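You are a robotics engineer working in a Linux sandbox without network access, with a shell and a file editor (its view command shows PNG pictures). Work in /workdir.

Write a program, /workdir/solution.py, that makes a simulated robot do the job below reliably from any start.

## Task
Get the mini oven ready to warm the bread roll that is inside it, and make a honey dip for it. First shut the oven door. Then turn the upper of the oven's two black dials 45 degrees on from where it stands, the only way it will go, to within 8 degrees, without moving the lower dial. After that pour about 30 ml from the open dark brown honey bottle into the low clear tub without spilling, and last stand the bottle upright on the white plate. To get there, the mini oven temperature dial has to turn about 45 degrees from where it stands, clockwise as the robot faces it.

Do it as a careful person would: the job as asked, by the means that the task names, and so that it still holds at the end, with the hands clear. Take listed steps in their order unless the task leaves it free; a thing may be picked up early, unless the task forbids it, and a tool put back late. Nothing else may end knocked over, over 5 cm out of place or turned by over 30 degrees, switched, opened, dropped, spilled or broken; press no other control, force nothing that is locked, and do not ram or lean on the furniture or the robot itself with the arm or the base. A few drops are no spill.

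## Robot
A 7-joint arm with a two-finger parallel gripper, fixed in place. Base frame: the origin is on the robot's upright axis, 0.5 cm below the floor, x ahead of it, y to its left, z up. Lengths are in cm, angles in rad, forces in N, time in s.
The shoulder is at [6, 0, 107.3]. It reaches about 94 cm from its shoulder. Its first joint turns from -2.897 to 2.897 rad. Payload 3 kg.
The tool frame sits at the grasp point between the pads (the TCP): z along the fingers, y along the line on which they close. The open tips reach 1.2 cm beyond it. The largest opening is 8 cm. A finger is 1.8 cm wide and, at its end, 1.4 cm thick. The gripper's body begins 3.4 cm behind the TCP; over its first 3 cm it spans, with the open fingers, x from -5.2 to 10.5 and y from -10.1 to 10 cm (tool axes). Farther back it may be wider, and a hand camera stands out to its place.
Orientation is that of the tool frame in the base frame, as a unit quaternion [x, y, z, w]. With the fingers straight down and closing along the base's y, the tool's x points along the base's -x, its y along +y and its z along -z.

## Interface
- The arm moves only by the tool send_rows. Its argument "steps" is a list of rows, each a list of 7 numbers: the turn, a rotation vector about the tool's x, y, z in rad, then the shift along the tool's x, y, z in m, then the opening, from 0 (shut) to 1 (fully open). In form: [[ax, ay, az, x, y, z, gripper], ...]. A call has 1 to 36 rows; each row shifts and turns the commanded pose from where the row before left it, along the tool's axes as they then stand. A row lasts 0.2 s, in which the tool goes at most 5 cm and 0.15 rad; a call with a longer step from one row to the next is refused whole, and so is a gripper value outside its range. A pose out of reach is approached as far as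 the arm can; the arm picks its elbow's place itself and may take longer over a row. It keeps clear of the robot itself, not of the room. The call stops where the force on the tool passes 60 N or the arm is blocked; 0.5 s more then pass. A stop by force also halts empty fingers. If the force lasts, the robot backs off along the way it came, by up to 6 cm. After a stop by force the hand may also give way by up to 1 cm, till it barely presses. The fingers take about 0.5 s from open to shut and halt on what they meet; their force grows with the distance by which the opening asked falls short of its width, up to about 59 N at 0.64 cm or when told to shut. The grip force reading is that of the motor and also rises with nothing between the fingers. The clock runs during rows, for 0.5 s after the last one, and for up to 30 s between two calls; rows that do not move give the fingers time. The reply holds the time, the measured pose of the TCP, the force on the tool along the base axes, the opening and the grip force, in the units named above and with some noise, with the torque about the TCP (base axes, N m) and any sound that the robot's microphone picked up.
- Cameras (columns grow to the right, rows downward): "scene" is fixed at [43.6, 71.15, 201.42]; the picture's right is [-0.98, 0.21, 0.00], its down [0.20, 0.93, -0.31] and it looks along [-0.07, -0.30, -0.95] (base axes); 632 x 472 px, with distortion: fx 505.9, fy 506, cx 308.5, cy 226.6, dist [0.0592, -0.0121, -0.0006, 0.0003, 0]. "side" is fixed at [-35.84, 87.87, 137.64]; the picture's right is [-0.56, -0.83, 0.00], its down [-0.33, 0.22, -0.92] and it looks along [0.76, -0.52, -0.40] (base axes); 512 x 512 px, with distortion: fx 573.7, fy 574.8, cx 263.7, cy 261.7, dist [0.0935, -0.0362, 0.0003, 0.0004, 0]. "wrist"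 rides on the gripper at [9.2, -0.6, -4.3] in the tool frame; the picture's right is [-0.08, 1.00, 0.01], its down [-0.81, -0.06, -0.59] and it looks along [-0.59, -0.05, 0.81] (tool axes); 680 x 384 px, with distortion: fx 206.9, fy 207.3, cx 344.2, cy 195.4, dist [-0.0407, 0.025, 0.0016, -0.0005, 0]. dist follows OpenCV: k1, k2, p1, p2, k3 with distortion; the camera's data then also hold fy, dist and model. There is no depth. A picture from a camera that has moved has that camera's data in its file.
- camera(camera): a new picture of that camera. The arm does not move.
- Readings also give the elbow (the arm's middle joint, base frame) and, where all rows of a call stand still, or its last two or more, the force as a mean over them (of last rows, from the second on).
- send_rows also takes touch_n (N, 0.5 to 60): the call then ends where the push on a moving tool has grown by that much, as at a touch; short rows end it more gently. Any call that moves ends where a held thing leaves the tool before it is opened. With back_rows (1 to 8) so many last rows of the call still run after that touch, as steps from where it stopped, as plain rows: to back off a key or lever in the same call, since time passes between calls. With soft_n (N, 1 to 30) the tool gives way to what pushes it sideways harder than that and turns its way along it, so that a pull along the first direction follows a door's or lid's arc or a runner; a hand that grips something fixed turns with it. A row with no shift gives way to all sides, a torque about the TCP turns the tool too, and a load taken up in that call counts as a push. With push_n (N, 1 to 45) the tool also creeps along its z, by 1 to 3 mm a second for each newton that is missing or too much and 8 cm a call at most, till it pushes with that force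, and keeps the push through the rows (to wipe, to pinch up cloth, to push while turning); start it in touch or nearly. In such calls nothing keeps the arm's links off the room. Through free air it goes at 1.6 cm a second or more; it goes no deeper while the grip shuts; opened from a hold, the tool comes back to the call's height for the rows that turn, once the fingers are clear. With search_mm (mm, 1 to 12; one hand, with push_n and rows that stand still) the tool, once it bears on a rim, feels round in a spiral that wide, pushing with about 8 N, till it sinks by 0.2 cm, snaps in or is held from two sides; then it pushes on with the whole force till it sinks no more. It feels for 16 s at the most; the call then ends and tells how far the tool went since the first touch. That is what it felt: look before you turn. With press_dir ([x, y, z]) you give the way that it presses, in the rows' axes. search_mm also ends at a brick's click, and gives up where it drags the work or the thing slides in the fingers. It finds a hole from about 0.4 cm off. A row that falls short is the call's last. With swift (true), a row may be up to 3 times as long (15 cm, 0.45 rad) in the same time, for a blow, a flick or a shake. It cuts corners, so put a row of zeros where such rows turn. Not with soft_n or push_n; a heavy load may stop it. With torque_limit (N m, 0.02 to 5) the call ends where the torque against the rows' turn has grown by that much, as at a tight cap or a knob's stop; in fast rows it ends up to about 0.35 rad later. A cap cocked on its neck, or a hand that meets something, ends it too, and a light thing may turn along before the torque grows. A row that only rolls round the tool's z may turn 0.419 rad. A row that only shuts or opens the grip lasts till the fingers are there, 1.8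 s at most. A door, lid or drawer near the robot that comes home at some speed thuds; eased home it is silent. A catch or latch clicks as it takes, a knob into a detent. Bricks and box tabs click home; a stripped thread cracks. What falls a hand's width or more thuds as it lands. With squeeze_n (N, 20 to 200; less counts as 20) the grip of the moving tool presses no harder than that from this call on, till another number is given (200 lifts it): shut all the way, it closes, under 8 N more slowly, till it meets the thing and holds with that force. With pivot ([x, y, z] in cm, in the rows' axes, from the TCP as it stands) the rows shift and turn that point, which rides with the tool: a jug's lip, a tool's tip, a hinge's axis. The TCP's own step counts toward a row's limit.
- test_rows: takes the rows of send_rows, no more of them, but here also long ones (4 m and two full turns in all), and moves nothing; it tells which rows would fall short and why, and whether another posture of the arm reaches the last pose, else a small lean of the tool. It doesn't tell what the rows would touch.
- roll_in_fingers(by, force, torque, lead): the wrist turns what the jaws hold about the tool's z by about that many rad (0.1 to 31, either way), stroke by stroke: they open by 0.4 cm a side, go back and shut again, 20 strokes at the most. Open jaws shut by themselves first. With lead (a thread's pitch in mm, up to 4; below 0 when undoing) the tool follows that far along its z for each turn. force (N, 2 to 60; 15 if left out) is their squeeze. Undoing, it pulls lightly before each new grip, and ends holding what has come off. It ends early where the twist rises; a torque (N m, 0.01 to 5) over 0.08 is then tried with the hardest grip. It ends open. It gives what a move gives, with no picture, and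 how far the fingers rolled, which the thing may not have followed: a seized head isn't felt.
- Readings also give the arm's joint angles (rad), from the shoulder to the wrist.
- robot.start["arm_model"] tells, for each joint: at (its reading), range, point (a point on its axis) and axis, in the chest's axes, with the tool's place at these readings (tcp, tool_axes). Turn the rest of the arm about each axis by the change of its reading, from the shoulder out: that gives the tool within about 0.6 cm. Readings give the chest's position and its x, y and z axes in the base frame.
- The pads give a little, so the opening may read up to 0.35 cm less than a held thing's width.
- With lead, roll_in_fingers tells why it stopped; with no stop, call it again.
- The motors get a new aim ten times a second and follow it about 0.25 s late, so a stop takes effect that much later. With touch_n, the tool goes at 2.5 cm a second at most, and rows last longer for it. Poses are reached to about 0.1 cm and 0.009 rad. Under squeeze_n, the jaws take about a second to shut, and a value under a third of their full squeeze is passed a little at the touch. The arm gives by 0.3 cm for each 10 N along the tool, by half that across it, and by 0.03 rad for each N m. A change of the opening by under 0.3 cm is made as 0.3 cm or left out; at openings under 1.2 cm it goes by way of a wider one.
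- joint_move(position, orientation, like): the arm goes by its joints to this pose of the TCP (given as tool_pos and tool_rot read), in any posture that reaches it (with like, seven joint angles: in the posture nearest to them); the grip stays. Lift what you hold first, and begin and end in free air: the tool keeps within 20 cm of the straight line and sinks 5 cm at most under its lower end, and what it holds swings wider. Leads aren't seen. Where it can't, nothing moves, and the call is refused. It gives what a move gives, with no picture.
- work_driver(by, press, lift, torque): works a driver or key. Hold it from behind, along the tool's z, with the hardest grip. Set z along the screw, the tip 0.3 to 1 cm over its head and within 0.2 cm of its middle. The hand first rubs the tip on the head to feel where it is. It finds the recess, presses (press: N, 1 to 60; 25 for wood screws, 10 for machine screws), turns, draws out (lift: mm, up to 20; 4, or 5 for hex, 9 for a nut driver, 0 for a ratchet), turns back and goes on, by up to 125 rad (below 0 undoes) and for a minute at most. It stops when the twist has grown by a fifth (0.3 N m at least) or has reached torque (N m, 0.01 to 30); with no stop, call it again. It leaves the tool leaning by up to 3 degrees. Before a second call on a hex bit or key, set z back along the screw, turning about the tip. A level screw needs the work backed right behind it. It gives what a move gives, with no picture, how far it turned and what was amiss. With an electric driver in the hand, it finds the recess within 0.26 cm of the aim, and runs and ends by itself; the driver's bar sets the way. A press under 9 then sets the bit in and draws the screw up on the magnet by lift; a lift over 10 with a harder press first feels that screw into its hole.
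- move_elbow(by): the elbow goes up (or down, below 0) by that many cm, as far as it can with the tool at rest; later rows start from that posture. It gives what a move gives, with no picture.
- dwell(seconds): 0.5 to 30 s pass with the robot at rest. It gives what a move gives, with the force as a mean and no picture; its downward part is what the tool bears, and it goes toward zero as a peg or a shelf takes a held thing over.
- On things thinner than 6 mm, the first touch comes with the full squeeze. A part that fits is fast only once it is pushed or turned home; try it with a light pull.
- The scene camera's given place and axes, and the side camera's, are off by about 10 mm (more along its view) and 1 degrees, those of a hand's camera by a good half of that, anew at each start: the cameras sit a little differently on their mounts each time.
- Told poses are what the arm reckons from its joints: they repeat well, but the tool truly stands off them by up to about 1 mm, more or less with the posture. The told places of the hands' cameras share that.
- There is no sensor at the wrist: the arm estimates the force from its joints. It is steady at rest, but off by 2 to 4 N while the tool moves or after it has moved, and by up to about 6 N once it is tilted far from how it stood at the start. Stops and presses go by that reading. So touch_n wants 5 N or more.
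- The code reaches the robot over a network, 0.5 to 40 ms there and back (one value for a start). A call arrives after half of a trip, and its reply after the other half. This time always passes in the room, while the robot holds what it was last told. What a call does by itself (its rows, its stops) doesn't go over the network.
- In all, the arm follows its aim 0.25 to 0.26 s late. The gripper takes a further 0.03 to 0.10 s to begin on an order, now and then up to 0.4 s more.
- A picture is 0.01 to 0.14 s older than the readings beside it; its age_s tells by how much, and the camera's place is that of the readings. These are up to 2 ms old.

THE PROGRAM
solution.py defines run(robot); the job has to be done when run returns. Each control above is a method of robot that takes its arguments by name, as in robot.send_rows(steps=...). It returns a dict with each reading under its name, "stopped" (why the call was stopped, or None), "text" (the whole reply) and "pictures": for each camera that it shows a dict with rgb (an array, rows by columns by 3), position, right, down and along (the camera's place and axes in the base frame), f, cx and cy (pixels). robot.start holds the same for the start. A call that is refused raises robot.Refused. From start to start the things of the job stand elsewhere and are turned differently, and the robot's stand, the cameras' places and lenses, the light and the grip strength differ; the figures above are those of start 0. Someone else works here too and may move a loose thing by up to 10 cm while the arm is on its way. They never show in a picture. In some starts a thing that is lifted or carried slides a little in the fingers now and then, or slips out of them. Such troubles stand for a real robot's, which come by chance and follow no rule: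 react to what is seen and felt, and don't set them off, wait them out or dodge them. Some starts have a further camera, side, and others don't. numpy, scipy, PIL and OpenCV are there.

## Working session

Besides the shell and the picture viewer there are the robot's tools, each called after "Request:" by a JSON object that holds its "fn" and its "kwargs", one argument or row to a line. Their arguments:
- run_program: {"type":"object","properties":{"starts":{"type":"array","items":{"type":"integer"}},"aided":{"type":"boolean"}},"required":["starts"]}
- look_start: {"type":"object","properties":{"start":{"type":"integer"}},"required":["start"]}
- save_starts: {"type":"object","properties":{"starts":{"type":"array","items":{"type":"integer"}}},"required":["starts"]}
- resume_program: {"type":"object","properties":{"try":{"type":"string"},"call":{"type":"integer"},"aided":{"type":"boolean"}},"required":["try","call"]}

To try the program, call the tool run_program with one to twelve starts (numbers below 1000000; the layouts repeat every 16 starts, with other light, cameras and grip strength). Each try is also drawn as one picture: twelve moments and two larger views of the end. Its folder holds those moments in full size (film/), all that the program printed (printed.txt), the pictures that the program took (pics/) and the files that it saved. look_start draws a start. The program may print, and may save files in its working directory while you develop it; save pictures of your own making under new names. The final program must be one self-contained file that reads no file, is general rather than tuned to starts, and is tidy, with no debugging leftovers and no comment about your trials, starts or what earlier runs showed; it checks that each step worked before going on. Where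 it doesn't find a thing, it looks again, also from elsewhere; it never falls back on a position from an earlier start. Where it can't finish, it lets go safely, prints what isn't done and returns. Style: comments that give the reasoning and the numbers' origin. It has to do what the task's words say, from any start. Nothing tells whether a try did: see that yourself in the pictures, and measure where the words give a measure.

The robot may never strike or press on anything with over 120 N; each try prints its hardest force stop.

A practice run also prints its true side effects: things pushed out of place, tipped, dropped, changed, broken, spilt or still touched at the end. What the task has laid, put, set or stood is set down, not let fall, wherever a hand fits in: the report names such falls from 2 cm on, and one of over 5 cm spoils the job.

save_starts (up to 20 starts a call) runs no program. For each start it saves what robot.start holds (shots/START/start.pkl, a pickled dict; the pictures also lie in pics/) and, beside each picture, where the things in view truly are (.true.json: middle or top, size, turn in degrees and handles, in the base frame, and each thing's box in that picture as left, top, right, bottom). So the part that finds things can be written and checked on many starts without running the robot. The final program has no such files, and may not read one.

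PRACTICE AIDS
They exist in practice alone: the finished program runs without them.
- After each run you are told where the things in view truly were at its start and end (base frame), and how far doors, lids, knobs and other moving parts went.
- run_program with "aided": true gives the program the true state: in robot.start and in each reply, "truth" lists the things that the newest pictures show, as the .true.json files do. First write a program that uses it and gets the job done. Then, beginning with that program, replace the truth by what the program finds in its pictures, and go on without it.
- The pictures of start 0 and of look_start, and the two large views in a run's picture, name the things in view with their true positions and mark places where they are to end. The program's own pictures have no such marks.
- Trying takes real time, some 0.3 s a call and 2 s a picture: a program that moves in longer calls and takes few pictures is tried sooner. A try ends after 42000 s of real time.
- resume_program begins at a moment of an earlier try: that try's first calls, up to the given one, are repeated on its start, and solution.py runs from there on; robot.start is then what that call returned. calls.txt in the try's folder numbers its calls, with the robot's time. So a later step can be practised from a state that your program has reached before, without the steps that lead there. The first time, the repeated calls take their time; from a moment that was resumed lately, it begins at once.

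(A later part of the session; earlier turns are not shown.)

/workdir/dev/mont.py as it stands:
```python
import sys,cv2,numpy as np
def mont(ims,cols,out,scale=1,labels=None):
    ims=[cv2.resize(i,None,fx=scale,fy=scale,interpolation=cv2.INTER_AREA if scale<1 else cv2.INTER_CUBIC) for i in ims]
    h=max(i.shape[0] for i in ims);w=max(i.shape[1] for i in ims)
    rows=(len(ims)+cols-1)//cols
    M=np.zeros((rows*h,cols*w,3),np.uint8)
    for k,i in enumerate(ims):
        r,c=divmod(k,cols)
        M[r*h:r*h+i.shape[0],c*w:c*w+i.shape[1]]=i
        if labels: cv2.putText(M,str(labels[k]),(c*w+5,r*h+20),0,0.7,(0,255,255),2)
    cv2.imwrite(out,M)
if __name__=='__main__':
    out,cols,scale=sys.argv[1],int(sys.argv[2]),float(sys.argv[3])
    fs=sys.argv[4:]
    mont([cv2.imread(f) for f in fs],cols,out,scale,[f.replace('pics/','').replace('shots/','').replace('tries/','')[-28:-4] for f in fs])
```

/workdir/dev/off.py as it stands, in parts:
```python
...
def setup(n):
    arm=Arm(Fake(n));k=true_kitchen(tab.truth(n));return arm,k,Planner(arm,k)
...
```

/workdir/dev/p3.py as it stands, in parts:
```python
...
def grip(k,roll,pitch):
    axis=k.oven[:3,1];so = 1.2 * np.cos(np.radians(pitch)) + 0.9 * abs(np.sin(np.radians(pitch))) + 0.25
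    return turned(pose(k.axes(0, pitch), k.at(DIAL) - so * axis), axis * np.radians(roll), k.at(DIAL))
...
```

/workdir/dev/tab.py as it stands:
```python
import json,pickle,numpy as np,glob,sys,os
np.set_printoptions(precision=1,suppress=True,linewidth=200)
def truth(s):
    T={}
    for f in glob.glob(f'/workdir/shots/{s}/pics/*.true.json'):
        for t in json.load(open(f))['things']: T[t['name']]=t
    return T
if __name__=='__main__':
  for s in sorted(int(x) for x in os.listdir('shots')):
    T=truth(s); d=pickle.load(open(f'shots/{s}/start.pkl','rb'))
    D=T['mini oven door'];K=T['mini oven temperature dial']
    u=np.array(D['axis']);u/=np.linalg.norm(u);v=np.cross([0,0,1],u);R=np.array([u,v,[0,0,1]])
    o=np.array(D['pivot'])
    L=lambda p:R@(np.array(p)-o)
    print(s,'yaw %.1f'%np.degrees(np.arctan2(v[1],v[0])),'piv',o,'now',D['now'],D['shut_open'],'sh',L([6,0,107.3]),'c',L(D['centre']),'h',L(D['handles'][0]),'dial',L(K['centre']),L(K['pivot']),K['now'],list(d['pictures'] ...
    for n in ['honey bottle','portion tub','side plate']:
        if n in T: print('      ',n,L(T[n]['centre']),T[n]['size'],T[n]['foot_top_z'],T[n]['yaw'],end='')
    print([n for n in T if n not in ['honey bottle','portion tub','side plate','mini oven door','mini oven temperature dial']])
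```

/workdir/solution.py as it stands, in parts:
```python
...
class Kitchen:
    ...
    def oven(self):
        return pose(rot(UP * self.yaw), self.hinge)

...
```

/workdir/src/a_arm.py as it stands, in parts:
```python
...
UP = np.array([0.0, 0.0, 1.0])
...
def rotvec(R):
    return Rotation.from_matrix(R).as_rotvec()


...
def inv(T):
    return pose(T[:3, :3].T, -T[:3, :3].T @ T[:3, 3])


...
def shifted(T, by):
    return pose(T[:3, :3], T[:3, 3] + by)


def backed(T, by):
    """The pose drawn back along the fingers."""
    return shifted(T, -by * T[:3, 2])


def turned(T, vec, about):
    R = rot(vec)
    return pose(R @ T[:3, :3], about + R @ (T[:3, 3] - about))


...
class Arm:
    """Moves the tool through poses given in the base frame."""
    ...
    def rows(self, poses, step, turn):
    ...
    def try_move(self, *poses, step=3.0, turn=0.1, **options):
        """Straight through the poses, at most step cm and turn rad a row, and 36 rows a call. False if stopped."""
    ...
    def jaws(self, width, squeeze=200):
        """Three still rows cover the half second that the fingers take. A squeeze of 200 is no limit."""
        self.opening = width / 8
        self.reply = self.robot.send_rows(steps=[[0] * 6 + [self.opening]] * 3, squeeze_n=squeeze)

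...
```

Request:
{"fn": "run_program", "kwargs": {
  "starts": [304,305,306,307,308,309,310,311,312,317,318,319],
  "aided": false
}}

```text
start 304: the program ran to its end; ended at 266 s after 189 calls; force stops 0; side effects: none; picture: runs/022_start304/film.png
truly, at the start (base frame, cm): mini oven door middle [15.4, 68.9, 88.3], turned to 88.0 degrees (shut 0.0, open 88.0); mini oven temperature dial middle [39.1, 60.8, 105.3], turned to -0.0 degrees (shut 0.0, open 270.0); honey bottle middle [38.0, 50.1, 94.7], turned 160.0 degrees; portion tub middle [48.5, 38.9, 92.7], turned -37.0 degrees; side plate middle [76.9, 29.2, 90.7], turned 52.0 degrees
truly, at the end (base frame, cm): mini oven door middle [24.1, 77.7, 100.3], turned to -0.0 degrees (shut 0.0, open 88.0); mini oven temperature dial middle [39.1, 60.8, 105.3], turned to 45.4 degrees (shut 0.0, open 270.0); honey bottle middle [76.9, 29.3, 99.4], turned 152.0 degrees; portion tub middle [48.5, 38.9, 92.7], turned -37.0 degrees; side plate middle [76.9, 29.2, 90.7], turned 52.0 degrees; toaster browning dial middle [61.6, 42.6, 93.6], turned to 100.0 degrees (shut 0.0, open 250.0); toaster cancel button middle [57.6, 47.1, 93.6], slid to -0.0 (shut 0.0, open 0.2); toaster lever middle [67.7, 53.1, 102.6], slid to -0.0 (shut 0.0, open 7.8); slice of bread middle [91.3, 9.8, 91.0]; side plate middle [91.2, 9.8, 90.7], turned 135.0 degrees; toaster middle [70.1, 55.5, 99.4], turned -45.0 degrees
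truly, parts that move: mini oven door turns from 0 (shut) to 88 (open) degrees: 88 at the start, -0 to 88 on the way, -0 at the end; mini oven temperature dial turns from 0 (shut) to 270 (open) degrees: -0 at the start, -0 to 45.4 on the way, 45.4 at the end; mini oven timer dial turns from 0 (shut) to 270 (open) degrees: -0 at the start, -0 to -0 on the way, -0 at the end; toaster browning dial turns from 0 (shut) to 250 (open) degrees: 100 at the start, 100 to 100 on the way, 100 at the end; toaster lever slides from 0 (shut) to 78 (open) mm: -0 at the start, -0 to -0 on the way, -0 at the end; toaster cancel button slides from 0 (shut) to 2 (open) mm: -0 at the start, -0 to -0 on the way, -0 at the end; kitchen timer dial turns from 0 (shut) to 355 (open) degrees: 0 at the start, 0 to 0 on the way, 0 at the end
Done, with about 36 ml of honey in the tub.

start 305: the program ran to its end; ended at 340 s after 237 calls; force stops 0; side effects: none; picture: runs/022_start305/film.png
truly, at the start (base frame, cm): mini oven door middle [23.7, 62.8, 92.3], turned to 88.0 degrees (shut 0.0, open 88.0); mini oven temperature dial middle [45.7, 52.1, 108.9], turned to 0.0 degrees (shut 0.0, open 270.0); honey bottle middle [43.3, 39.2, 98.5], turned 57.0 degrees; portion tub middle [53.3, 28.5, 90.4], turned 34.0 degrees; side plate middle [76.5, 13.7, 88.3], turned 119.0 degrees; mini oven timer dial middle [45.7, 52.1, 99.1], turned to -0.0 degrees (shut 0.0, open 270.0); toaster lever middle [73.2, 40.7, 100.3], slid to -0.0 (shut 0.0, open 7.8); toaster cancel button middle [62.5, 36.3, 91.3], slid to -0.0 (shut 0.0, open 0.2); toaster browning dial middle [66.0, 31.1, 91.3], turned to 100.0 degrees (shut 0.0, open 250.0)
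truly, at the end (base frame, cm): mini oven door middle [33.2, 70.3, 104.0], turned to -0.0 degrees (shut 0.0, open 88.0); mini oven temperature dial middle [45.7, 52.1, 108.9], turned to 45.3 degrees (shut 0.0, open 270.0); honey bottle middle [76.3, 13.6, 96.8], turned 32.0 degrees; portion tub middle [53.3, 28.5, 90.4], turned 34.0 degrees; side plate middle [76.5, 13.7, 88.3], turned 119.0 degrees; toaster browning dial middle [66.0, 31.1, 91.3], turned to 100.0 degrees (shut 0.0, open 250.0); toaster cancel button middle [62.5, 36.3, 91.3], slid to -0.0 (shut 0.0, open 0.2); toaster lever middle [73.2, 40.7, 100.3], slid to -0.0 (shut 0.0, open 7.8); slice of bread middle [90.6, -4.0, 88.6]; side plate middle [90.6, -4.1, 88.3], turned 128.0 degrees; kitchen timer dial middle [92.3, 23.7, 92.3], turned to 0.0 degrees (shut 0.0, open 355.0); toaster middle [75.8, 42.8, 97.1], turned -52.0 degrees
truly, parts that move: mini oven door turns from 0 (shut) to 88 (open) degrees: 88 at the start, -0 to 88 on the way, -0 at the end; mini oven temperature dial turns from 0 (shut) to 270 (open) degrees: 0 at the start, 0 to 45.3 on the way, 45.3 at the end; mini oven timer dial turns from 0 (shut) to 270 (open) degrees: -0 at the start, -0 to -0 on the way, -0 at the end; toaster lever slides from 0 (shut) to 78 (open) mm: -0 at the start, -0 to -0 on the way, -0 at the end; toaster cancel button slides from 0 (shut) to 2 (open) mm: -0 at the start, -0 to -0 on the way, -0 at the end; toaster browning dial turns from 0 (shut) to 250 (open) degrees: 100 at the start, 100 to 100 on the way, 100 at the end; kitchen timer dial turns from 0 (shut) to 355 (open) degrees: 0 at the start, 0 to 0 on the way, 0 at the end
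Done, with about 33 ml of honey in the tub.

start 306: the program ran to its end; ended at 284 s after 217 calls; force stops 0; side effects: none; picture: runs/022_start306/film.png
truly, at the start (base frame, cm): mini oven door middle [7.6, 62.2, 86.0], turned to 88.0 degrees (shut 0.0, open 88.0); mini oven temperature dial middle [31.5, 57.0, 102.6], turned to -0.0 degrees (shut 0.0, open 270.0); honey bottle middle [31.8, 51.4, 92.2], turned -167.0 degrees; portion tub middle [54.5, 36.4, 90.3], turned -119.0 degrees; side plate middle [71.2, 29.8, 88.3], turned -150.0 degrees; mini oven timer dial middle [31.5, 57.0, 92.7], turned to -0.0 degrees (shut 0.0, open 270.0)
truly, at the end (base frame, cm): mini oven door middle [15.1, 71.7, 97.7], turned to -0.0 degrees (shut 0.0, open 88.0); mini oven temperature dial middle [31.5, 57.0, 102.6], turned to 44.7 degrees (shut 0.0, open 270.0); honey bottle middle [71.2, 29.8, 96.8], turned 162.0 degrees; portion tub middle [54.5, 36.4, 90.3], turned -119.0 degrees; side plate middle [71.2, 29.8, 88.3], turned -150.0 degrees; toaster browning dial middle [56.1, 43.0, 91.4], turned to 100.0 degrees (shut 0.0, open 250.0); toaster cancel button middle [51.9, 46.7, 91.4], slid to -0.0 (shut 0.0, open 0.2); toaster lever middle [60.2, 52.9, 100.9], slid to -0.0 (shut 0.0, open 8.2); slice of bread middle [87.7, 13.4, 88.6]; side plate middle [87.7, 13.3, 88.3], turned 142.0 degrees; toaster middle [62.0, 55.2, 97.6], turned -38.0 degrees; kitchen timer dial middle [81.6, 47.4, 92.1], turned to 0.0 degrees (shut 0.0, open 355.0)
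truly, parts that move: mini oven door turns from 0 (shut) to 88 (open) degrees: 88 at the start, -0 to 88 on the way, -0 at the end; mini oven temperature dial turns from 0 (shut) to 270 (open) degrees: -0 at the start, -0 to 44.7 on the way, 44.7 at the end; mini oven timer dial turns from 0 (shut) to 270 (open) degrees: -0 at the start, -0 to -0 on the way, -0 at the end; toaster browning dial turns from 0 (shut) to 250 (open) degrees: 100 at the start, 100 to 100 on the way, 100 at the end; toaster cancel button slides from 0 (shut) to 2 (open) mm: -0 at the start, -0 to -0 on the way, -0 at the end; toaster lever slides from 0 (shut) to 82 (open) mm: -0 at the start, -0 to -0 on the way, -0 at the end; kitchen timer dial turns from 0 (shut) to 355 (open) degrees: 0 at the start, 0 to 0 on the way, 0 at the end
Done, with about 33 ml of honey in the tub.

start 307: the program ran to its end; ended at 286 s after 206 calls; force stops 0; side effects: none; picture: runs/022_start307/film.png
truly, at the start (base frame, cm): mini oven door middle [57.8, 34.2, 86.6], turned to 88.0 degrees (shut 0.0, open 88.0); mini oven temperature dial middle [69.6, 12.8, 103.3], turned to -0.0 degrees (shut 0.0, open 270.0); honey bottle middle [64.8, 4.7, 92.9], turned -140.0 degrees; portion tub middle [62.2, -11.1, 91.0], turned -86.0 degrees; side plate middle [72.3, -33.1, 89.0], turned 81.0 degrees
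truly, at the end (base frame, cm): mini oven door middle [69.9, 34.9, 98.4], turned to -0.0 degrees (shut 0.0, open 88.0); mini oven temperature dial middle [69.6, 12.8, 103.3], turned to 45.8 degrees (shut 0.0, open 270.0); honey bottle middle [72.1, -32.9, 97.4], turned 151.0 degrees; portion tub middle [62.2, -11.1, 91.0], turned -86.0 degrees; side plate middle [72.3, -33.1, 89.0], turned 81.0 degrees; toaster browning dial middle [73.8, -15.3, 91.6], turned to 100.0 degrees (shut 0.0, open 250.0); toaster cancel button middle [73.8, -9.1, 91.6], slid to -0.0 (shut 0.0, open 0.2); toaster lever middle [85.1, -11.6, 100.2], slid to -0.0 (shut 0.0, open 7.4); toaster middle [88.4, -11.4, 97.2], turned -87.0 degrees; slice of bread middle [73.6, -58.2, 89.2]; side plate middle [73.5, -58.2, 89.0], turned 93.0 degrees; chocolate thins box middle [94.7, -27.4, 98.5], turned 169.0 degrees
truly, parts that move: mini oven door turns from 0 (shut) to 88 (open) degrees: 88 at the start, -0 to 88 on the way, -0 at the end; mini oven temperature dial turns from 0 (shut) to 270 (open) degrees: -0 at the start, -0 to 45.8 on the way, 45.8 at the end; mini oven timer dial turns from 0 (shut) to 270 (open) degrees: -0 at the start, -0 to -0 on the way, -0 at the end; toaster cancel button slides from 0 (shut) to 2 (open) mm: -0 at the start, -0 to -0 on the way, -0 at the end; toaster browning dial turns from 0 (shut) to 250 (open) degrees: 100 at the start, 100 to 100 on the way, 100 at the end; toaster lever slides from 0 (shut) to 74 (open) mm: -0 at the start, -0 to -0 on the way, -0 at the end; kitchen timer dial turns from 0 (shut) to 355 (open) degrees: 0 at the start, 0 to 0 on the way, 0 at the end
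Done, with about 27 ml of honey in the tub.

start 308: the program ran to its end; ended at 268 s after 202 calls; force stops 0; side effects: none; picture: runs/022_start308/film.png
truly, at the start (base frame, cm): mini oven door middle [8.8, 62.2, 92.6], turned to 88.0 degrees (shut 0.0, open 88.0); mini oven temperature dial middle [32.6, 56.4, 109.2], turned to -0.0 degrees (shut 0.0, open 270.0); honey bottle middle [31.6, 44.3, 98.8], turned 92.0 degrees; portion tub middle [47.1, 30.1, 90.0], turned 115.0 degrees; side plate middle [68.7, 25.9, 88.0], turned 137.0 degrees
truly, at the end (base frame, cm): mini oven door middle [16.6, 71.5, 104.3], turned to -0.0 degrees (shut 0.0, open 88.0); mini oven temperature dial middle [32.6, 56.4, 109.2], turned to 45.4 degrees (shut 0.0, open 270.0); honey bottle middle [68.7, 25.9, 96.4], turned 83.0 degrees; portion tub middle [47.1, 30.1, 90.0], turned 115.0 degrees; side plate middle [68.7, 25.9, 88.0], turned 137.0 degrees; toaster browning dial middle [56.0, 40.6, 90.9], turned to 100.0 degrees (shut 0.0, open 250.0); toaster cancel button middle [51.8, 44.5, 90.9], slid to -0.0 (shut 0.0, open 0.2); toaster lever middle [61.1, 51.2, 100.0], slid to -0.0 (shut 0.0, open 7.8); toaster middle [63.1, 53.7, 96.7], turned -40.0 degrees; mini oven timer dial middle [32.6, 56.4, 99.3], turned to -0.0 degrees (shut 0.0, open 270.0); kitchen timer dial middle [83.1, 37.6, 92.1], turned to 0.0 degrees (shut 0.0, open 355.0); kitchen timer middle [83.1, 37.6, 88.8], turned -46.0 degrees
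truly, parts that move: mini oven door turns from 0 (shut) to 88 (open) degrees: 88 at the start, -0 to 88 on the way, -0 at the end; mini oven temperature dial turns from 0 (shut) to 270 (open) degrees: -0 at the start, -0 to 45.4 on the way, 45.4 at the end; mini oven timer dial turns from 0 (shut) to 270 (open) degrees: -0 at the start, -0 to -0 on the way, -0 at the end; toaster browning dial turns from 0 (shut) to 250 (open) degrees: 100 at the start, 100 to 100 on the way, 100 at the end; toaster cancel button slides from 0 (shut) to 2 (open) mm: -0 at the start, -0 to -0 on the way, -0 at the end; toaster lever slides from 0 (shut) to 78 (open) mm: -0 at the start, -0 to -0 on the way, -0 at the end; kitchen timer dial turns from 0 (shut) to 355 (open) degrees: 0 at the start, 0 to 0 on the way, 0 at the end
Done, with about 33 ml of honey in the tub.

start 309: the program ran to its end; ended at 268 s after 189 calls; force stops 0; side effects: none; picture: runs/022_start309/film.png
truly, at the start (base frame, cm): mini oven door middle [13.7, 65.5, 85.5], turned to 88.0 degrees (shut 0.0, open 88.0); mini oven temperature dial middle [36.0, 56.9, 101.7], turned to -0.0 degrees (shut 0.0, open 270.0); honey bottle middle [28.5, 49.8, 91.6], turned -27.0 degrees; portion tub middle [47.4, 30.8, 88.7], turned 164.0 degrees; side plate middle [68.4, 22.6, 86.8], turned 134.0 degrees
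truly, at the end (base frame, cm): mini oven door middle [22.3, 73.6, 96.9], turned to -0.0 degrees (shut 0.0, open 88.0); mini oven temperature dial middle [36.0, 56.9, 101.7], turned to 45.0 degrees (shut 0.0, open 270.0); honey bottle middle [68.1, 22.7, 95.0], turned -69.0 degrees; portion tub middle [47.4, 30.8, 88.7], turned 164.0 degrees; side plate middle [68.4, 22.6, 86.8], turned 134.0 degrees; toaster browning dial middle [57.3, 39.0, 89.3], turned to 100.0 degrees (shut 0.0, open 250.0); toaster cancel button middle [53.4, 43.7, 89.3], slid to -0.0 (shut 0.0, open 0.2); toaster lever middle [63.0, 48.4, 97.6], slid to -0.0 (shut 0.0, open 7.1); slice of bread middle [83.6, 6.3, 87.0]; side plate middle [83.5, 6.2, 86.8], turned 133.0 degrees; toaster middle [65.2, 50.5, 94.7], turned -47.0 degrees
truly, parts that move: mini oven door turns from 0 (shut) to 88 (open) degrees: 88 at the start, -0 to 88 on the way, -0 at the end; mini oven temperature dial turns from 0 (shut) to 270 (open) degrees: -0 at the start, -0 to 45 on the way, 45 at the end; mini oven timer dial turns from 0 (shut) to 270 (open) degrees: -0 at the start, -0 to -0 on the way, -0 at the end; toaster browning dial turns from 0 (shut) to 250 (open) degrees: 100 at the start, 100 to 100 on the way, 100 at the end; toaster cancel button slides from 0 (shut) to 2 (open) mm: -0 at the start, -0 to -0 on the way, -0 at the end; toaster lever slides from 0 (shut) to 71 (open) mm: -0 at the start, -0 to -0 on the way, -0 at the end; kitchen timer dial turns from 0 (shut) to 355 (open) degrees: 0 at the start, 0 to 0 on the way, 0 at the end
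Done, with about 29 ml of honey in the tub.

start 310: the program ran to its end; ended at 287 s after 217 calls; force stops 0; side effects: none; picture: runs/022_start310/film.png
truly, at the start (base frame, cm): mini oven door middle [7.6, 71.2, 82.5], turned to 88.0 degrees (shut 0.0, open 88.0); mini oven temperature dial middle [30.8, 65.6, 98.7], turned to -0.0 degrees (shut 0.0, open 270.0); honey bottle middle [28.0, 61.0, 88.5], turned -88.0 degrees; portion tub middle [46.4, 43.4, 86.7], turned 57.0 degrees; side plate middle [70.0, 42.1, 84.7], turned -150.0 degrees
truly, at the end (base frame, cm): mini oven door middle [15.1, 80.3, 93.9], turned to -0.0 degrees (shut 0.0, open 88.0); mini oven temperature dial middle [30.8, 65.6, 98.7], turned to 44.9 degrees (shut 0.0, open 270.0); honey bottle middle [69.9, 42.1, 93.0], turned -113.0 degrees; portion tub middle [46.4, 43.4, 86.7], turned 57.0 degrees; side plate middle [70.0, 42.1, 84.7], turned -150.0 degrees; toaster browning dial middle [55.2, 50.3, 87.3], turned to 100.0 degrees (shut 0.0, open 250.0); slice of bread middle [86.0, 21.9, 85.0]; side plate middle [86.0, 21.9, 84.7], turned 141.0 degrees; toaster lever middle [60.0, 60.8, 95.4], slid to -0.0 (shut 0.0, open 7.0); toaster middle [62.0, 63.2, 92.5], turned -39.0 degrees; kitchen timer dial middle [83.8, 56.8, 88.7], turned to 0.0 degrees (shut 0.0, open 355.0); jar lid middle [95.2, 6.8, 98.1], turned 138.0 degrees; kitchen timer middle [83.8, 56.8, 85.5], turned -43.0 degrees; hazelnut spread jar middle [95.2, 6.8, 91.3], turned 138.0 degrees
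truly, parts that move: mini oven door turns from 0 (shut) to 88 (open) degrees: 88 at the start, -0 to 88 on the way, -0 at the end; mini oven temperature dial turns from 0 (shut) to 270 (open) degrees: -0 at the start, -0 to 44.9 on the way, 44.9 at the end; mini oven timer dial turns from 0 (shut) to 270 (open) degrees: -0 at the start, -0 to -0 on the way, -0 at the end; toaster browning dial turns from 0 (shut) to 250 (open) degrees: 100 at the start, 100 to 100 on the way, 100 at the end; toaster lever slides from 0 (shut) to 70 (open) mm: -0 at the start, -0 to -0 on the way, -0 at the end; toaster cancel button slides from 0 (shut) to 2 (open) mm: -0 at the start, -0 to -0 on the way, -0 at the end; kitchen timer dial turns from 0 (shut) to 355 (open) degrees: 0 at the start, 0 to 0 on the way, 0 at the end
Done, with about 32 ml of honey in the tub.

start 311: the program ran to its end; ended at 313 s after 220 calls; force stops 0; side effects: none; picture: runs/022_start311/film.png
truly, at the start (base frame, cm): mini oven door middle [34.1, 64.7, 88.7], turned to 88.0 degrees (shut 0.0, open 88.0); mini oven temperature dial middle [45.3, 42.1, 105.8], turned to 0.0 degrees (shut 0.0, open 270.0); honey bottle middle [49.9, 33.9, 95.1], turned 27.0 degrees; portion tub middle [37.6, 14.1, 93.2], turned 91.0 degrees; side plate middle [48.2, -6.8, 91.1], turned -79.0 degrees; toaster lever middle [60.2, 16.3, 104.2], slid to -0.0 (shut 0.0, open 8.5); toaster browning dial middle [48.8, 13.1, 94.3], turned to 100.0 degrees (shut 0.0, open 250.0); toaster cancel button middle [49.1, 19.3, 94.3], slid to -0.0 (shut 0.0, open 0.2); toaster middle [63.4, 16.3, 100.7], turned -90.0 degrees
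truly, at the end (base frame, cm): mini oven door middle [46.6, 64.8, 100.8], turned to -0.0 degrees (shut 0.0, open 88.0); mini oven temperature dial middle [45.3, 42.1, 105.8], turned to 44.7 degrees (shut 0.0, open 270.0); honey bottle middle [47.9, -6.7, 99.8], turned -33.0 degrees; portion tub middle [37.6, 14.1, 93.2], turned 91.0 degrees; side plate middle [48.2, -6.8, 91.1], turned -79.0 degrees; toaster browning dial middle [48.8, 13.1, 94.3], turned to 100.0 degrees (shut 0.0, open 250.0); toaster cancel button middle [49.1, 19.3, 94.3], slid to -0.0 (shut 0.0, open 0.2); toaster lever middle [60.2, 16.3, 104.2], slid to -0.0 (shut 0.0, open 8.5); toaster middle [63.4, 16.3, 100.7], turned -90.0 degrees; mini oven timer dial middle [45.3, 42.1, 95.7], turned to -0.0 degrees (shut 0.0, open 270.0); kitchen timer dial middle [67.7, -12.7, 95.0], turned to 0.0 degrees (shut 0.0, open 355.0)
truly, parts that move: mini oven door turns from 0 (shut) to 88 (open) degrees: 88 at the start, -0 to 88 on the way, -0 at the end; mini oven temperature dial turns from 0 (shut) to 270 (open) degrees: 0 at the start, 0 to 44.7 on the way, 44.7 at the end; toaster lever slides from 0 (shut) to 85 (open) mm: -0 at the start, -0 to -0 on the way, -0 at the end; toaster browning dial turns from 0 (shut) to 250 (open) degrees: 100 at the start, 100 to 100 on the way, 100 at the end; toaster cancel button slides from 0 (shut) to 2 (open) mm: -0 at the start, -0 to -0 on the way, -0 at the end; mini oven timer dial turns from 0 (shut) to 270 (open) degrees: -0 at the start, -0 to -0 on the way, -0 at the end; kitchen timer dial turns from 0 (shut) to 355 (open) degrees: 0 at the start, 0 to 0 on the way, 0 at the end
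Done, with about 34 ml of honey in the tub.

start 312: the program ran to its end; ended at 112 s after 56 calls; force stops 0; side effects: none; picture: runs/022_start312/film.png
truly, at the start (base frame, cm): mini oven door middle [10.7, 66.2, 84.3], turned to 88.0 degrees (shut 0.0, open 88.0); mini oven temperature dial middle [33.9, 60.7, 100.5], turned to 0.0 degrees (shut 0.0, open 270.0); honey bottle middle [35.9, 51.2, 90.3], turned 42.0 degrees; portion tub middle [52.5, 40.5, 88.5], turned -16.0 degrees; side plate middle [70.2, 32.2, 86.5], turned 154.0 degrees; mini oven timer dial middle [33.9, 60.7, 90.8], turned to -0.0 degrees (shut 0.0, open 270.0)
truly, at the end (base frame, cm): mini oven door middle [18.1, 75.3, 95.7], turned to -0.0 degrees (shut 0.0, open 88.0); mini oven temperature dial middle [33.9, 60.7, 100.5], turned to 69.7 degrees (shut 0.0, open 270.0); honey bottle middle [14.9, 65.4, 90.3], turned 54.0 degrees; portion tub middle [52.5, 40.5, 88.5], turned -16.0 degrees; side plate middle [70.2, 32.2, 86.5], turned 154.0 degrees; mini oven timer dial middle [33.9, 60.7, 90.8], turned to -0.0 degrees (shut 0.0, open 270.0); bread roll middle [27.7, 87.7, 95.4]; toaster lever middle [61.7, 55.9, 97.8], slid to -0.0 (shut 0.0, open 7.4); toaster browning dial middle [56.8, 45.3, 89.2], turned to 100.0 degrees (shut 0.0, open 250.0); toaster middle [63.8, 58.4, 94.7], turned -39.0 degrees
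truly, parts that move: mini oven door turns from 0 (shut) to 88 (open) degrees: 88 at the start, -0 to 88 on the way, -0 at the end; mini oven temperature dial turns from 0 (shut) to 270 (open) degrees: 0 at the start, 0 to 69.7 on the way, 69.7 at the end; mini oven timer dial turns from 0 (shut) to 270 (open) degrees: -0 at the start, -0 to -0 on the way, -0 at the end; toaster browning dial turns from 0 (shut) to 250 (open) degrees: 100 at the start, 100 to 100 on the way, 100 at the end; toaster lever slides from 0 (shut) to 74 (open) mm: -0 at the start, -0 to -0 on the way, -0 at the end; toaster cancel button slides from 0 (shut) to 2 (open) mm: -0 at the start, -0 to -0 on the way, -0 at the end
Stopped: the arm fell short of a pose. Not done: turn the upper dial, pour the honey, stand the bottle on the plate.

start 317: the program ran to its end; ended at 343 s after 250 calls; force stops 0; side effects: none; picture: runs/022_start317/film.png
truly, at the start (base frame, cm): mini oven door middle [19.7, 63.9, 87.9], turned to 88.0 degrees (shut 0.0, open 88.0); mini oven temperature dial middle [42.2, 53.2, 104.9], turned to 0.0 degrees (shut 0.0, open 270.0); honey bottle middle [41.0, 44.5, 94.3], turned 87.0 degrees; portion tub middle [54.0, 31.4, 92.3], turned -66.0 degrees; side plate middle [76.4, 18.1, 90.3], turned -37.0 degrees; toaster browning dial middle [62.2, 32.5, 93.0], turned to 100.0 degrees (shut 0.0, open 250.0); toaster lever middle [69.5, 42.1, 101.8], slid to -0.0 (shut 0.0, open 7.6)
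truly, at the end (base frame, cm): mini oven door middle [29.3, 71.6, 99.9], turned to -0.0 degrees (shut 0.0, open 88.0); mini oven temperature dial middle [42.2, 53.2, 104.9], turned to 45.1 degrees (shut 0.0, open 270.0); honey bottle middle [76.3, 18.2, 98.9], turned 71.0 degrees; portion tub middle [54.0, 31.4, 92.3], turned -66.0 degrees; side plate middle [76.4, 18.1, 90.3], turned -37.0 degrees; toaster browning dial middle [62.2, 32.5, 93.0], turned to 100.0 degrees (shut 0.0, open 250.0); toaster cancel button middle [58.8, 37.3, 93.0], slid to -0.0 (shut 0.0, open 0.2); toaster lever middle [69.5, 42.1, 101.8], slid to -0.0 (shut 0.0, open 7.6); toaster middle [72.1, 44.2, 98.7], turned -51.0 degrees; kitchen timer dial middle [92.4, 21.7, 93.8], turned to 0.0 degrees (shut 0.0, open 355.0); slice of bread middle [87.7, -3.3, 90.6]; side plate middle [87.7, -3.4, 90.3], turned 129.0 degrees; kitchen timer middle [92.4, 21.7, 90.9], turned -32.0 degrees
truly, parts that move: mini oven door turns from 0 (shut) to 88 (open) degrees: 88 at the start, 0 to 88 on the way, -0 at the end; mini oven temperature dial turns from 0 (shut) to 270 (open) degrees: 0 at the start, 0 to 45.1 on the way, 45.1 at the end; toaster browning dial turns from 0 (shut) to 250 (open) degrees: 100 at the start, 100 to 100 on the way, 100 at the end; toaster lever slides from 0 (shut) to 76 (open) mm: -0 at the start, -0 to -0 on the way, -0 at the end; mini oven timer dial turns from 0 (shut) to 270 (open) degrees: -0 at the start, -0 to -0 on the way, -0 at the end; toaster cancel button slides from 0 (shut) to 2 (open) mm: -0 at the start, -0 to -0 on the way, -0 at the end; kitchen timer dial turns from 0 (shut) to 355 (open) degrees: 0 at the start, 0 to 0 on the way, 0 at the end
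Done, with about 35 ml of honey in the tub.

start 318: the program ran to its end; ended at 281 s after 203 calls; force stops 0; side effects: none; picture: runs/022_start318/film.png
truly, at the start (base frame, cm): mini oven door middle [16.0, 67.7, 84.9], turned to 88.0 degrees (shut 0.0, open 88.0); mini oven temperature dial middle [38.9, 60.8, 101.2], turned to -0.0 degrees (shut 0.0, open 270.0); honey bottle middle [42.6, 53.5, 91.0], turned 55.0 degrees; portion tub middle [52.2, 39.4, 89.1], turned 33.0 degrees; side plate middle [67.7, 24.6, 87.1], turned 60.0 degrees
truly, at the end (base frame, cm): mini oven door middle [24.0, 76.4, 96.4], turned to -0.0 degrees (shut 0.0, open 88.0); mini oven temperature dial middle [38.9, 60.8, 101.2], turned to 44.9 degrees (shut 0.0, open 270.0); honey bottle middle [67.6, 24.7, 95.4], turned -17.0 degrees; portion tub middle [52.2, 39.4, 89.1], turned 33.0 degrees; side plate middle [67.7, 24.6, 87.1], turned 60.0 degrees; toaster browning dial middle [61.4, 44.2, 90.1], turned to 100.0 degrees (shut 0.0, open 250.0); toaster cancel button middle [57.2, 48.7, 90.1], slid to -0.0 (shut 0.0, open 0.2); slice of bread middle [90.3, 13.7, 87.4]; side plate middle [90.3, 13.6, 87.1], turned 137.0 degrees
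truly, parts that move: mini oven door turns from 0 (shut) to 88 (open) degrees: 88 at the start, -0 to 88 on the way, -0 at the end; mini oven temperature dial turns from 0 (shut) to 270 (open) degrees: -0 at the start, -0 to 44.9 on the way, 44.9 at the end; mini oven timer dial turns from 0 (shut) to 270 (open) degrees: -0 at the start, -0 to -0 on the way, -0 at the end; toaster browning dial turns from 0 (shut) to 250 (open) degrees: 100 at the start, 100 to 100 on the way, 100 at the end; toaster cancel button slides from 0 (shut) to 2 (open) mm: -0 at the start, -0 to -0 on the way, -0 at the end; toaster lever slides from 0 (shut) to 79 (open) mm: -0 at the start, -0 to -0 on the way, -0 at the end; kitchen timer dial turns from 0 (shut) to 355 (open) degrees: 0 at the start, 0 to 0 on the way, 0 at the end
Done, with about 32 ml of honey in the tub.

start 319: the program ran to its end; ended at 252 s after 194 calls; force stops 0; side effects: none; picture: runs/022_start319/film.png
truly, at the start (base frame, cm): mini oven door middle [24.1, 68.9, 92.1], turned to 88.0 degrees (shut 0.0, open 88.0); mini oven temperature dial middle [37.0, 48.5, 108.4], turned to -0.0 degrees (shut 0.0, open 270.0); honey bottle middle [39.9, 40.5, 98.2], turned 119.0 degrees; portion tub middle [34.5, 24.9, 88.9], turned 140.0 degrees; side plate middle [42.7, 2.6, 86.9], turned -175.0 degrees; toaster lever middle [53.8, 25.5, 98.1], slid to -0.0 (shut 0.0, open 7.3)
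truly, at the end (base frame, cm): mini oven door middle [36.0, 70.2, 103.6], turned to -0.0 degrees (shut 0.0, open 88.0); mini oven temperature dial middle [37.0, 48.5, 108.4], turned to 45.4 degrees (shut 0.0, open 270.0); honey bottle middle [42.9, 2.7, 95.2], turned 41.0 degrees; portion tub middle [34.5, 24.9, 88.9], turned 140.0 degrees; side plate middle [42.7, 2.7, 86.9], turned -175.0 degrees; toaster browning dial middle [43.8, 21.2, 89.6], turned to 100.0 degrees (shut 0.0, open 250.0); toaster cancel button middle [43.5, 27.5, 89.6], slid to -0.0 (shut 0.0, open 0.2); toaster lever middle [53.8, 25.5, 98.1], slid to -0.0 (shut 0.0, open 7.3); toaster middle [56.7, 25.8, 95.1], turned -84.0 degrees; mini oven timer dial middle [37.0, 48.5, 98.7], turned to -0.0 degrees (shut 0.0, open 270.0); kitchen timer dial middle [60.8, 5.6, 90.4], turned to 0.0 degrees (shut 0.0, open 355.0); kitchen timer middle [60.8, 5.6, 87.5], turned -112.0 degrees
truly, parts that move: mini oven door turns from 0 (shut) to 88 (open) degrees: 88 at the start, -0 to 88 on the way, -0 at the end; mini oven temperature dial turns from 0 (shut) to 270 (open) degrees: -0 at the start, -0 to 45.4 on the way, 45.4 at the end; toaster lever slides from 0 (shut) to 73 (open) mm: -0 at the start, -0 to -0 on the way, -0 at the end; mini oven timer dial turns from 0 (shut) to 270 (open) degrees: -0 at the start, -0 to -0 on the way, -0 at the end; toaster cancel button slides from 0 (shut) to 2 (open) mm: -0 at the start, -0 to -0 on the way, -0 at the end; toaster browning dial turns from 0 (shut) to 250 (open) degrees: 100 at the start, 100 to 100 on the way, 100 at the end; kitchen timer dial turns from 0 (shut) to 355 (open) degrees: 0 at the start, 0 to 0 on the way, 0 at the end
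Done, with about 33 ml of honey in the tub.
```

```bash
cd /workdir; tail -24 runs/022_start312/calls.txt | paste - - - -; ls runs/022_start312/pics | grep png | tail -8 | tr '\n' ' '; ls runs/022_start312 runs/022_start312/film
```

```text
33 65.3 s send_rows	34 68.9 s send_rows	35 70.0 s send_rows	36 71.5 s send_rows
37 75.0 s send_rows	38 75.9 s send_rows	39 80.1 s send_rows	40 81.4 s send_rows
41 83.9 s send_rows	42 85.2 s send_rows	43 85.3 s camera	44 85.3 s camera
45 88.0 s joint_move	46 88.0 s camera	47 89.7 s send_rows	48 92.6 s joint_move
49 93.7 s send_rows	50 95.7 s send_rows	51 101.6 s send_rows	52 105.3 s send_rows
53 107.0 s send_rows	54 108.4 s send_rows	55 109.9 s send_rows	56 112.0 s send_rows
031_scene.png 034_wrist.png 035_scene.png 038_wrist.png 039_scene.png 054_wrist.png 055_scene.png 057_wrist.png runs/022_start312:
calls.txt
film
film.png
pics
printed.txt
solution.py

runs/022_start312/film:
00_0s.png
01_8s.png
02_15s.png
03_33s.png
04_49s.png
05_50s.png
06_59s.png
07_69s.png
08_80s.png
09_85s.png
10_102s.png
11_112s.png
```

View /workdir/runs/022_start312/film.png

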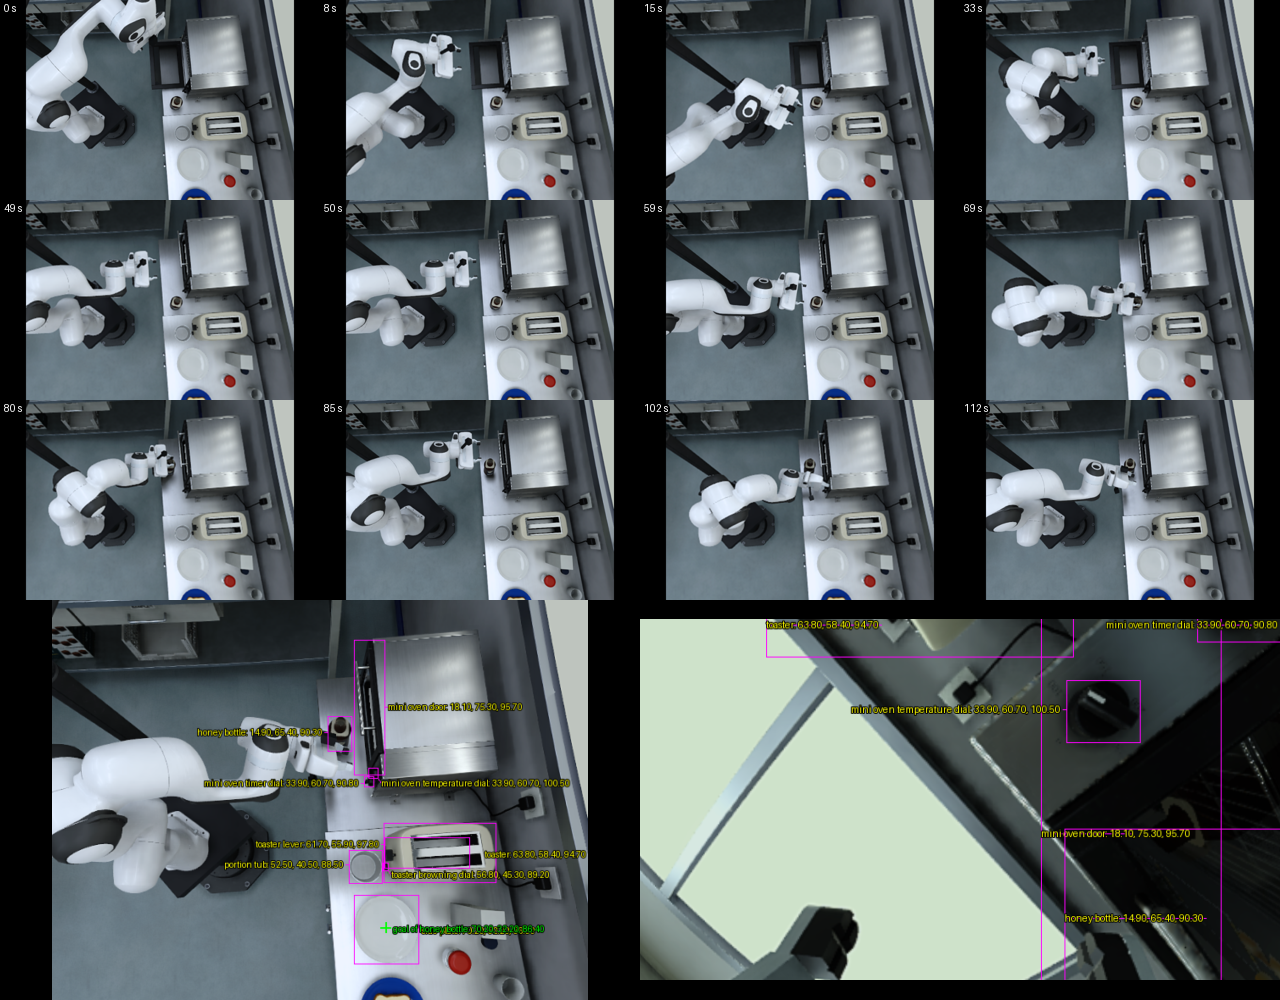

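```bash
cd /workdir && for r in 304 305 306 307 308 309 310 311 312 317 318 319; do python3 - $r <<'E'
import sys
C=[l.split() for l in open(f'/workdir/runs/022_start{sys.argv[1]}/calls.txt') if l[0].isdigit()];N=[c[3] for c in C]
for i in range(len(C)-10):
    if N[i:i+4]==['joint_move','camera','send_rows','joint_move'] and i>25: print(sys.argv[1],[(round(float(C[j][1])-float(C[j-1][1]),1)) for j in range(i+3,i+11)]);break
E
done; cat src/a_arm.py > solution.py; python3 - <<'E' >> solution.py
exec(open('/workdir/dev/off.py').read())
a,k,P=setup(8)
print('AXIS=np.array(%r)'%k.oven[:3,1].tolist())
print('''
def run(robot):
    np.set_printoptions(precision=2,suppress=True,linewidth=200)
    arm=Arm(robot);grip=backed(shifted(arm.tool,-6*UP),-6);end=turned(grip,AXIS*np.radians(45),grip[:3,3])
    def show(n,goal):
        r=arm.reply;m=inv(goal)@arm.tool
        print(n,r['time'],'q',arm.joints,'miss',m[:3,3],rotvec(m[:3,:3]),'w',r['width'],r['grip_force'],r['force'],r['moment'],r['stopped'])
        print('    ',[l for l in r['text'].splitlines() if l.split(':')[0] not in r])
    print('slant',np.degrees(np.arccos(grip[:3,2]@AXIS)),grip[:3,0],arm.kin.low,arm.kin.high)
    show('start',arm.tool)
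    arm.opening=5/8
    arm.try_move(backed(grip,3));show('near',backed(grip,3))
    arm.try_move(grip,step=.5);show('grip',grip)
    arm.jaws(0,squeeze=30);show('shut',grip)
    print(robot.test_rows(steps=arm.rows([end],3,.05))['text'])
    arm.try_move(end,turn=.05);show('end',end)
    arm.jaws(5);show('open',end)
    L=[backed(end,3),shifted(backed(end,6),6*UP)];arm.try_move(*L);show('left',L[1])
''')
E
```

```text
304 [3.0, 1.1, 1.9, 1.8, 3.8, 2.1, 1.3, 1.3]
305 [3.1, 1.2, 1.9, 2.6, 3.7, 1.8, 1.5, 1.3]
306 [2.8, 1.3, 1.9, 1.9, 3.7, 1.3, 1.3, 1.3]
307 [3.1, 1.1, 1.8, 1.7, 3.8, 1.7, 1.4, 1.3]
308 [3.1, 1.1, 2.0, 1.3, 3.8, 1.3, 1.6, 1.3]
309 [3.0, 1.2, 1.9, 2.0, 3.7, 1.8, 1.5, 1.3]
310 [3.3, 1.1, 1.9, 1.9, 4.5, 2.1, 1.5, 1.3]
311 [2.8, 1.1, 2.0, 1.7, 3.7, 1.3, 1.3, 1.4]
312 [2.9, 1.1, 2.0, 5.9, 3.7, 1.7, 1.4, 1.5]
317 [3.0, 1.2, 1.9, 1.7, 3.7, 2.1, 1.3, 1.3]
318 [2.8, 1.1, 1.9, 2.7, 3.7, 2.0, 1.3, 1.3]
319 [3.0, 1.1, 1.7, 2.7, 3.8, 2.5, 1.3, 1.3]
```

Request:
{"fn": "resume_program", "kwargs": {
  "try": "022_start312",
  "call": 48
}}

```text
start 312: the program ran to its end; ended at 109 s after 7 calls; force stops 0; side effects: none; picture: runs/023_start312/film.png
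truly, at the start (base frame, cm): mini oven door middle [10.7, 66.2, 84.3], turned to 88.0 degrees (shut 0.0, open 88.0); mini oven temperature dial middle [33.9, 60.7, 100.5], turned to 0.0 degrees (shut 0.0, open 270.0); honey bottle middle [35.9, 51.2, 90.3], turned 42.0 degrees; portion tub middle [52.5, 40.5, 88.5], turned -16.0 degrees; side plate middle [70.2, 32.2, 86.5], turned 154.0 degrees; mini oven timer dial middle [33.9, 60.7, 90.8], turned to -0.0 degrees (shut 0.0, open 270.0)
truly, at the end (base frame, cm): mini oven door middle [18.1, 75.3, 95.7], turned to -0.0 degrees (shut 0.0, open 88.0); mini oven temperature dial middle [33.9, 60.7, 100.5], turned to 69.6 degrees (shut 0.0, open 270.0); honey bottle middle [14.9, 65.4, 90.3], turned 54.0 degrees; portion tub middle [52.5, 40.5, 88.5], turned -16.0 degrees; side plate middle [70.2, 32.2, 86.5], turned 154.0 degrees; mini oven timer dial middle [33.9, 60.7, 90.8], turned to -0.0 degrees (shut 0.0, open 270.0); bread roll middle [27.7, 87.7, 95.4]; toaster lever middle [61.7, 55.9, 97.8], slid to -0.0 (shut 0.0, open 7.4); toaster browning dial middle [56.8, 45.3, 89.2], turned to 100.0 degrees (shut 0.0, open 250.0); toaster middle [63.8, 58.4, 94.7], turned -39.0 degrees
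truly, parts that move: mini oven door turns from 0 (shut) to 88 (open) degrees: 88 at the start, -0 to 88 on the way, -0 at the end; mini oven temperature dial turns from 0 (shut) to 270 (open) degrees: 0 at the start, 0 to 69.6 on the way, 69.6 at the end; mini oven timer dial turns from 0 (shut) to 270 (open) degrees: -0 at the start, -0 to -0 on the way, -0 at the end; toaster browning dial turns from 0 (shut) to 250 (open) degrees: 100 at the start, 100 to 100 on the way, 100 at the end; toaster lever slides from 0 (shut) to 74 (open) mm: -0 at the start, -0 to -0 on the way, -0 at the end
slant 20.473391939347405 [ 0.51 -0.86  0.  ] [-2.86 -1.73 -2.86  0.1  -2.86 -0.58 -3.65] [2.86 1.73 2.86 3.04 2.86 3.12 2.08]
start 92.6 q [ 0.94  0.12  0.47  2.31 -2.16  1.16  0.95] miss [0. 0. 0.] [0. 0. 0.] w 4.95 0.1 [1.0, 2.3, 3.2] [0.18, 0.36, -0.27] None
     []
near 93.7 q [ 0.93  0.31  0.44  2.25 -2.27  1.25  1.02] miss [-0.04 -0.02 -0.02] [ 0. -0. -0.] w 4.95 0.2 [1.3, 3.3, 4.2] [0.0, 0.59, -0.27] None
     []
grip 95.7 q [ 0.91  0.35  0.42  2.18 -2.31  1.22  1.01] miss [ 0.09 -0.02 -0.33] [ 0. -0.  0.] w 4.98 0.1 [-5.3, -4.5, 5.9] [0.13, 0.34, -0.15] None
     []
shut 101.6 q [ 0.92  0.36  0.42  2.18 -2.32  1.22  1.02] miss [ 0.08  0.67 -0.33] [ 0. -0.  0.] w 3.4 24.2 [-4.3, -5.9, -9.1] [0.32, 0.42, -0.09] None
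     []
every row is in reach
end 105.3 q [ 0.77  0.29  0.5   2.15 -2.24  0.84  1.64] miss [ 0.47  0.69 -0.23] [-0.    0.02 -0.01] w 3.07 29.1 [-12.1, -11.0, -20.5] [0.22, 0.15, -0.02] None
     []
open 107.5 q [ 0.77  0.29  0.5   2.15 -2.24  0.85  1.64] miss [ 0.45  0.69 -0.25] [-0.    0.02 -0.01] w 4.98 0.1 [0.1, -0.1, 4.3] [-0.1, 0.44, 0.08] None
     []
left 108.8 q [ 0.74 -0.01  0.52  2.26 -2.07  0.7   1.55] miss [-0.87 -1.27  0.26] [ 0.   -0.01  0.01] w 4.98 0.1 [0.2, 1.4, 4.1] [-0.14, 0.44, -0.15] None
     []
```

```bash
cd /workdir && cp solution.py dev/probe312.py && cat src/*.py > solution.py
```

```text
(no output)
```

Request:
{"fn": "save_starts", "kwargs": {
  "starts": [304,305,306,307,308,309,310,311,312,317,318,319]
}}

```text
shots/304: start.pkl, pics/000_scene.true.json, pics/000_wrist.true.json, pics/000_side.true.json
shots/305: start.pkl, pics/000_scene.true.json, pics/000_wrist.true.json, pics/000_side.true.json
shots/306: start.pkl, pics/000_scene.true.json, pics/000_wrist.true.json, pics/000_side.true.json
shots/307: start.pkl, pics/000_scene.true.json, pics/000_wrist.true.json, pics/000_side.true.json
shots/308: start.pkl, pics/000_scene.true.json, pics/000_wrist.true.json, pics/000_side.true.json
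shots/309: start.pkl, pics/000_scene.true.json, pics/000_wrist.true.json, pics/000_side.true.json
shots/310: start.pkl, pics/000_scene.true.json, pics/000_wrist.true.json, pics/000_side.true.json
shots/311: start.pkl, pics/000_scene.true.json, pics/000_wrist.true.json, pics/000_side.true.json
shots/312: start.pkl, pics/000_scene.true.json, pics/000_wrist.true.json, pics/000_side.true.json
shots/317: start.pkl, pics/000_scene.true.json, pics/000_wrist.true.json, pics/000_side.true.json
shots/318: start.pkl, pics/000_scene.true.json, pics/000_wrist.true.json, pics/000_side.true.json
shots/319: start.pkl, pics/000_scene.true.json, pics/000_wrist.true.json, pics/000_side.true.json
```

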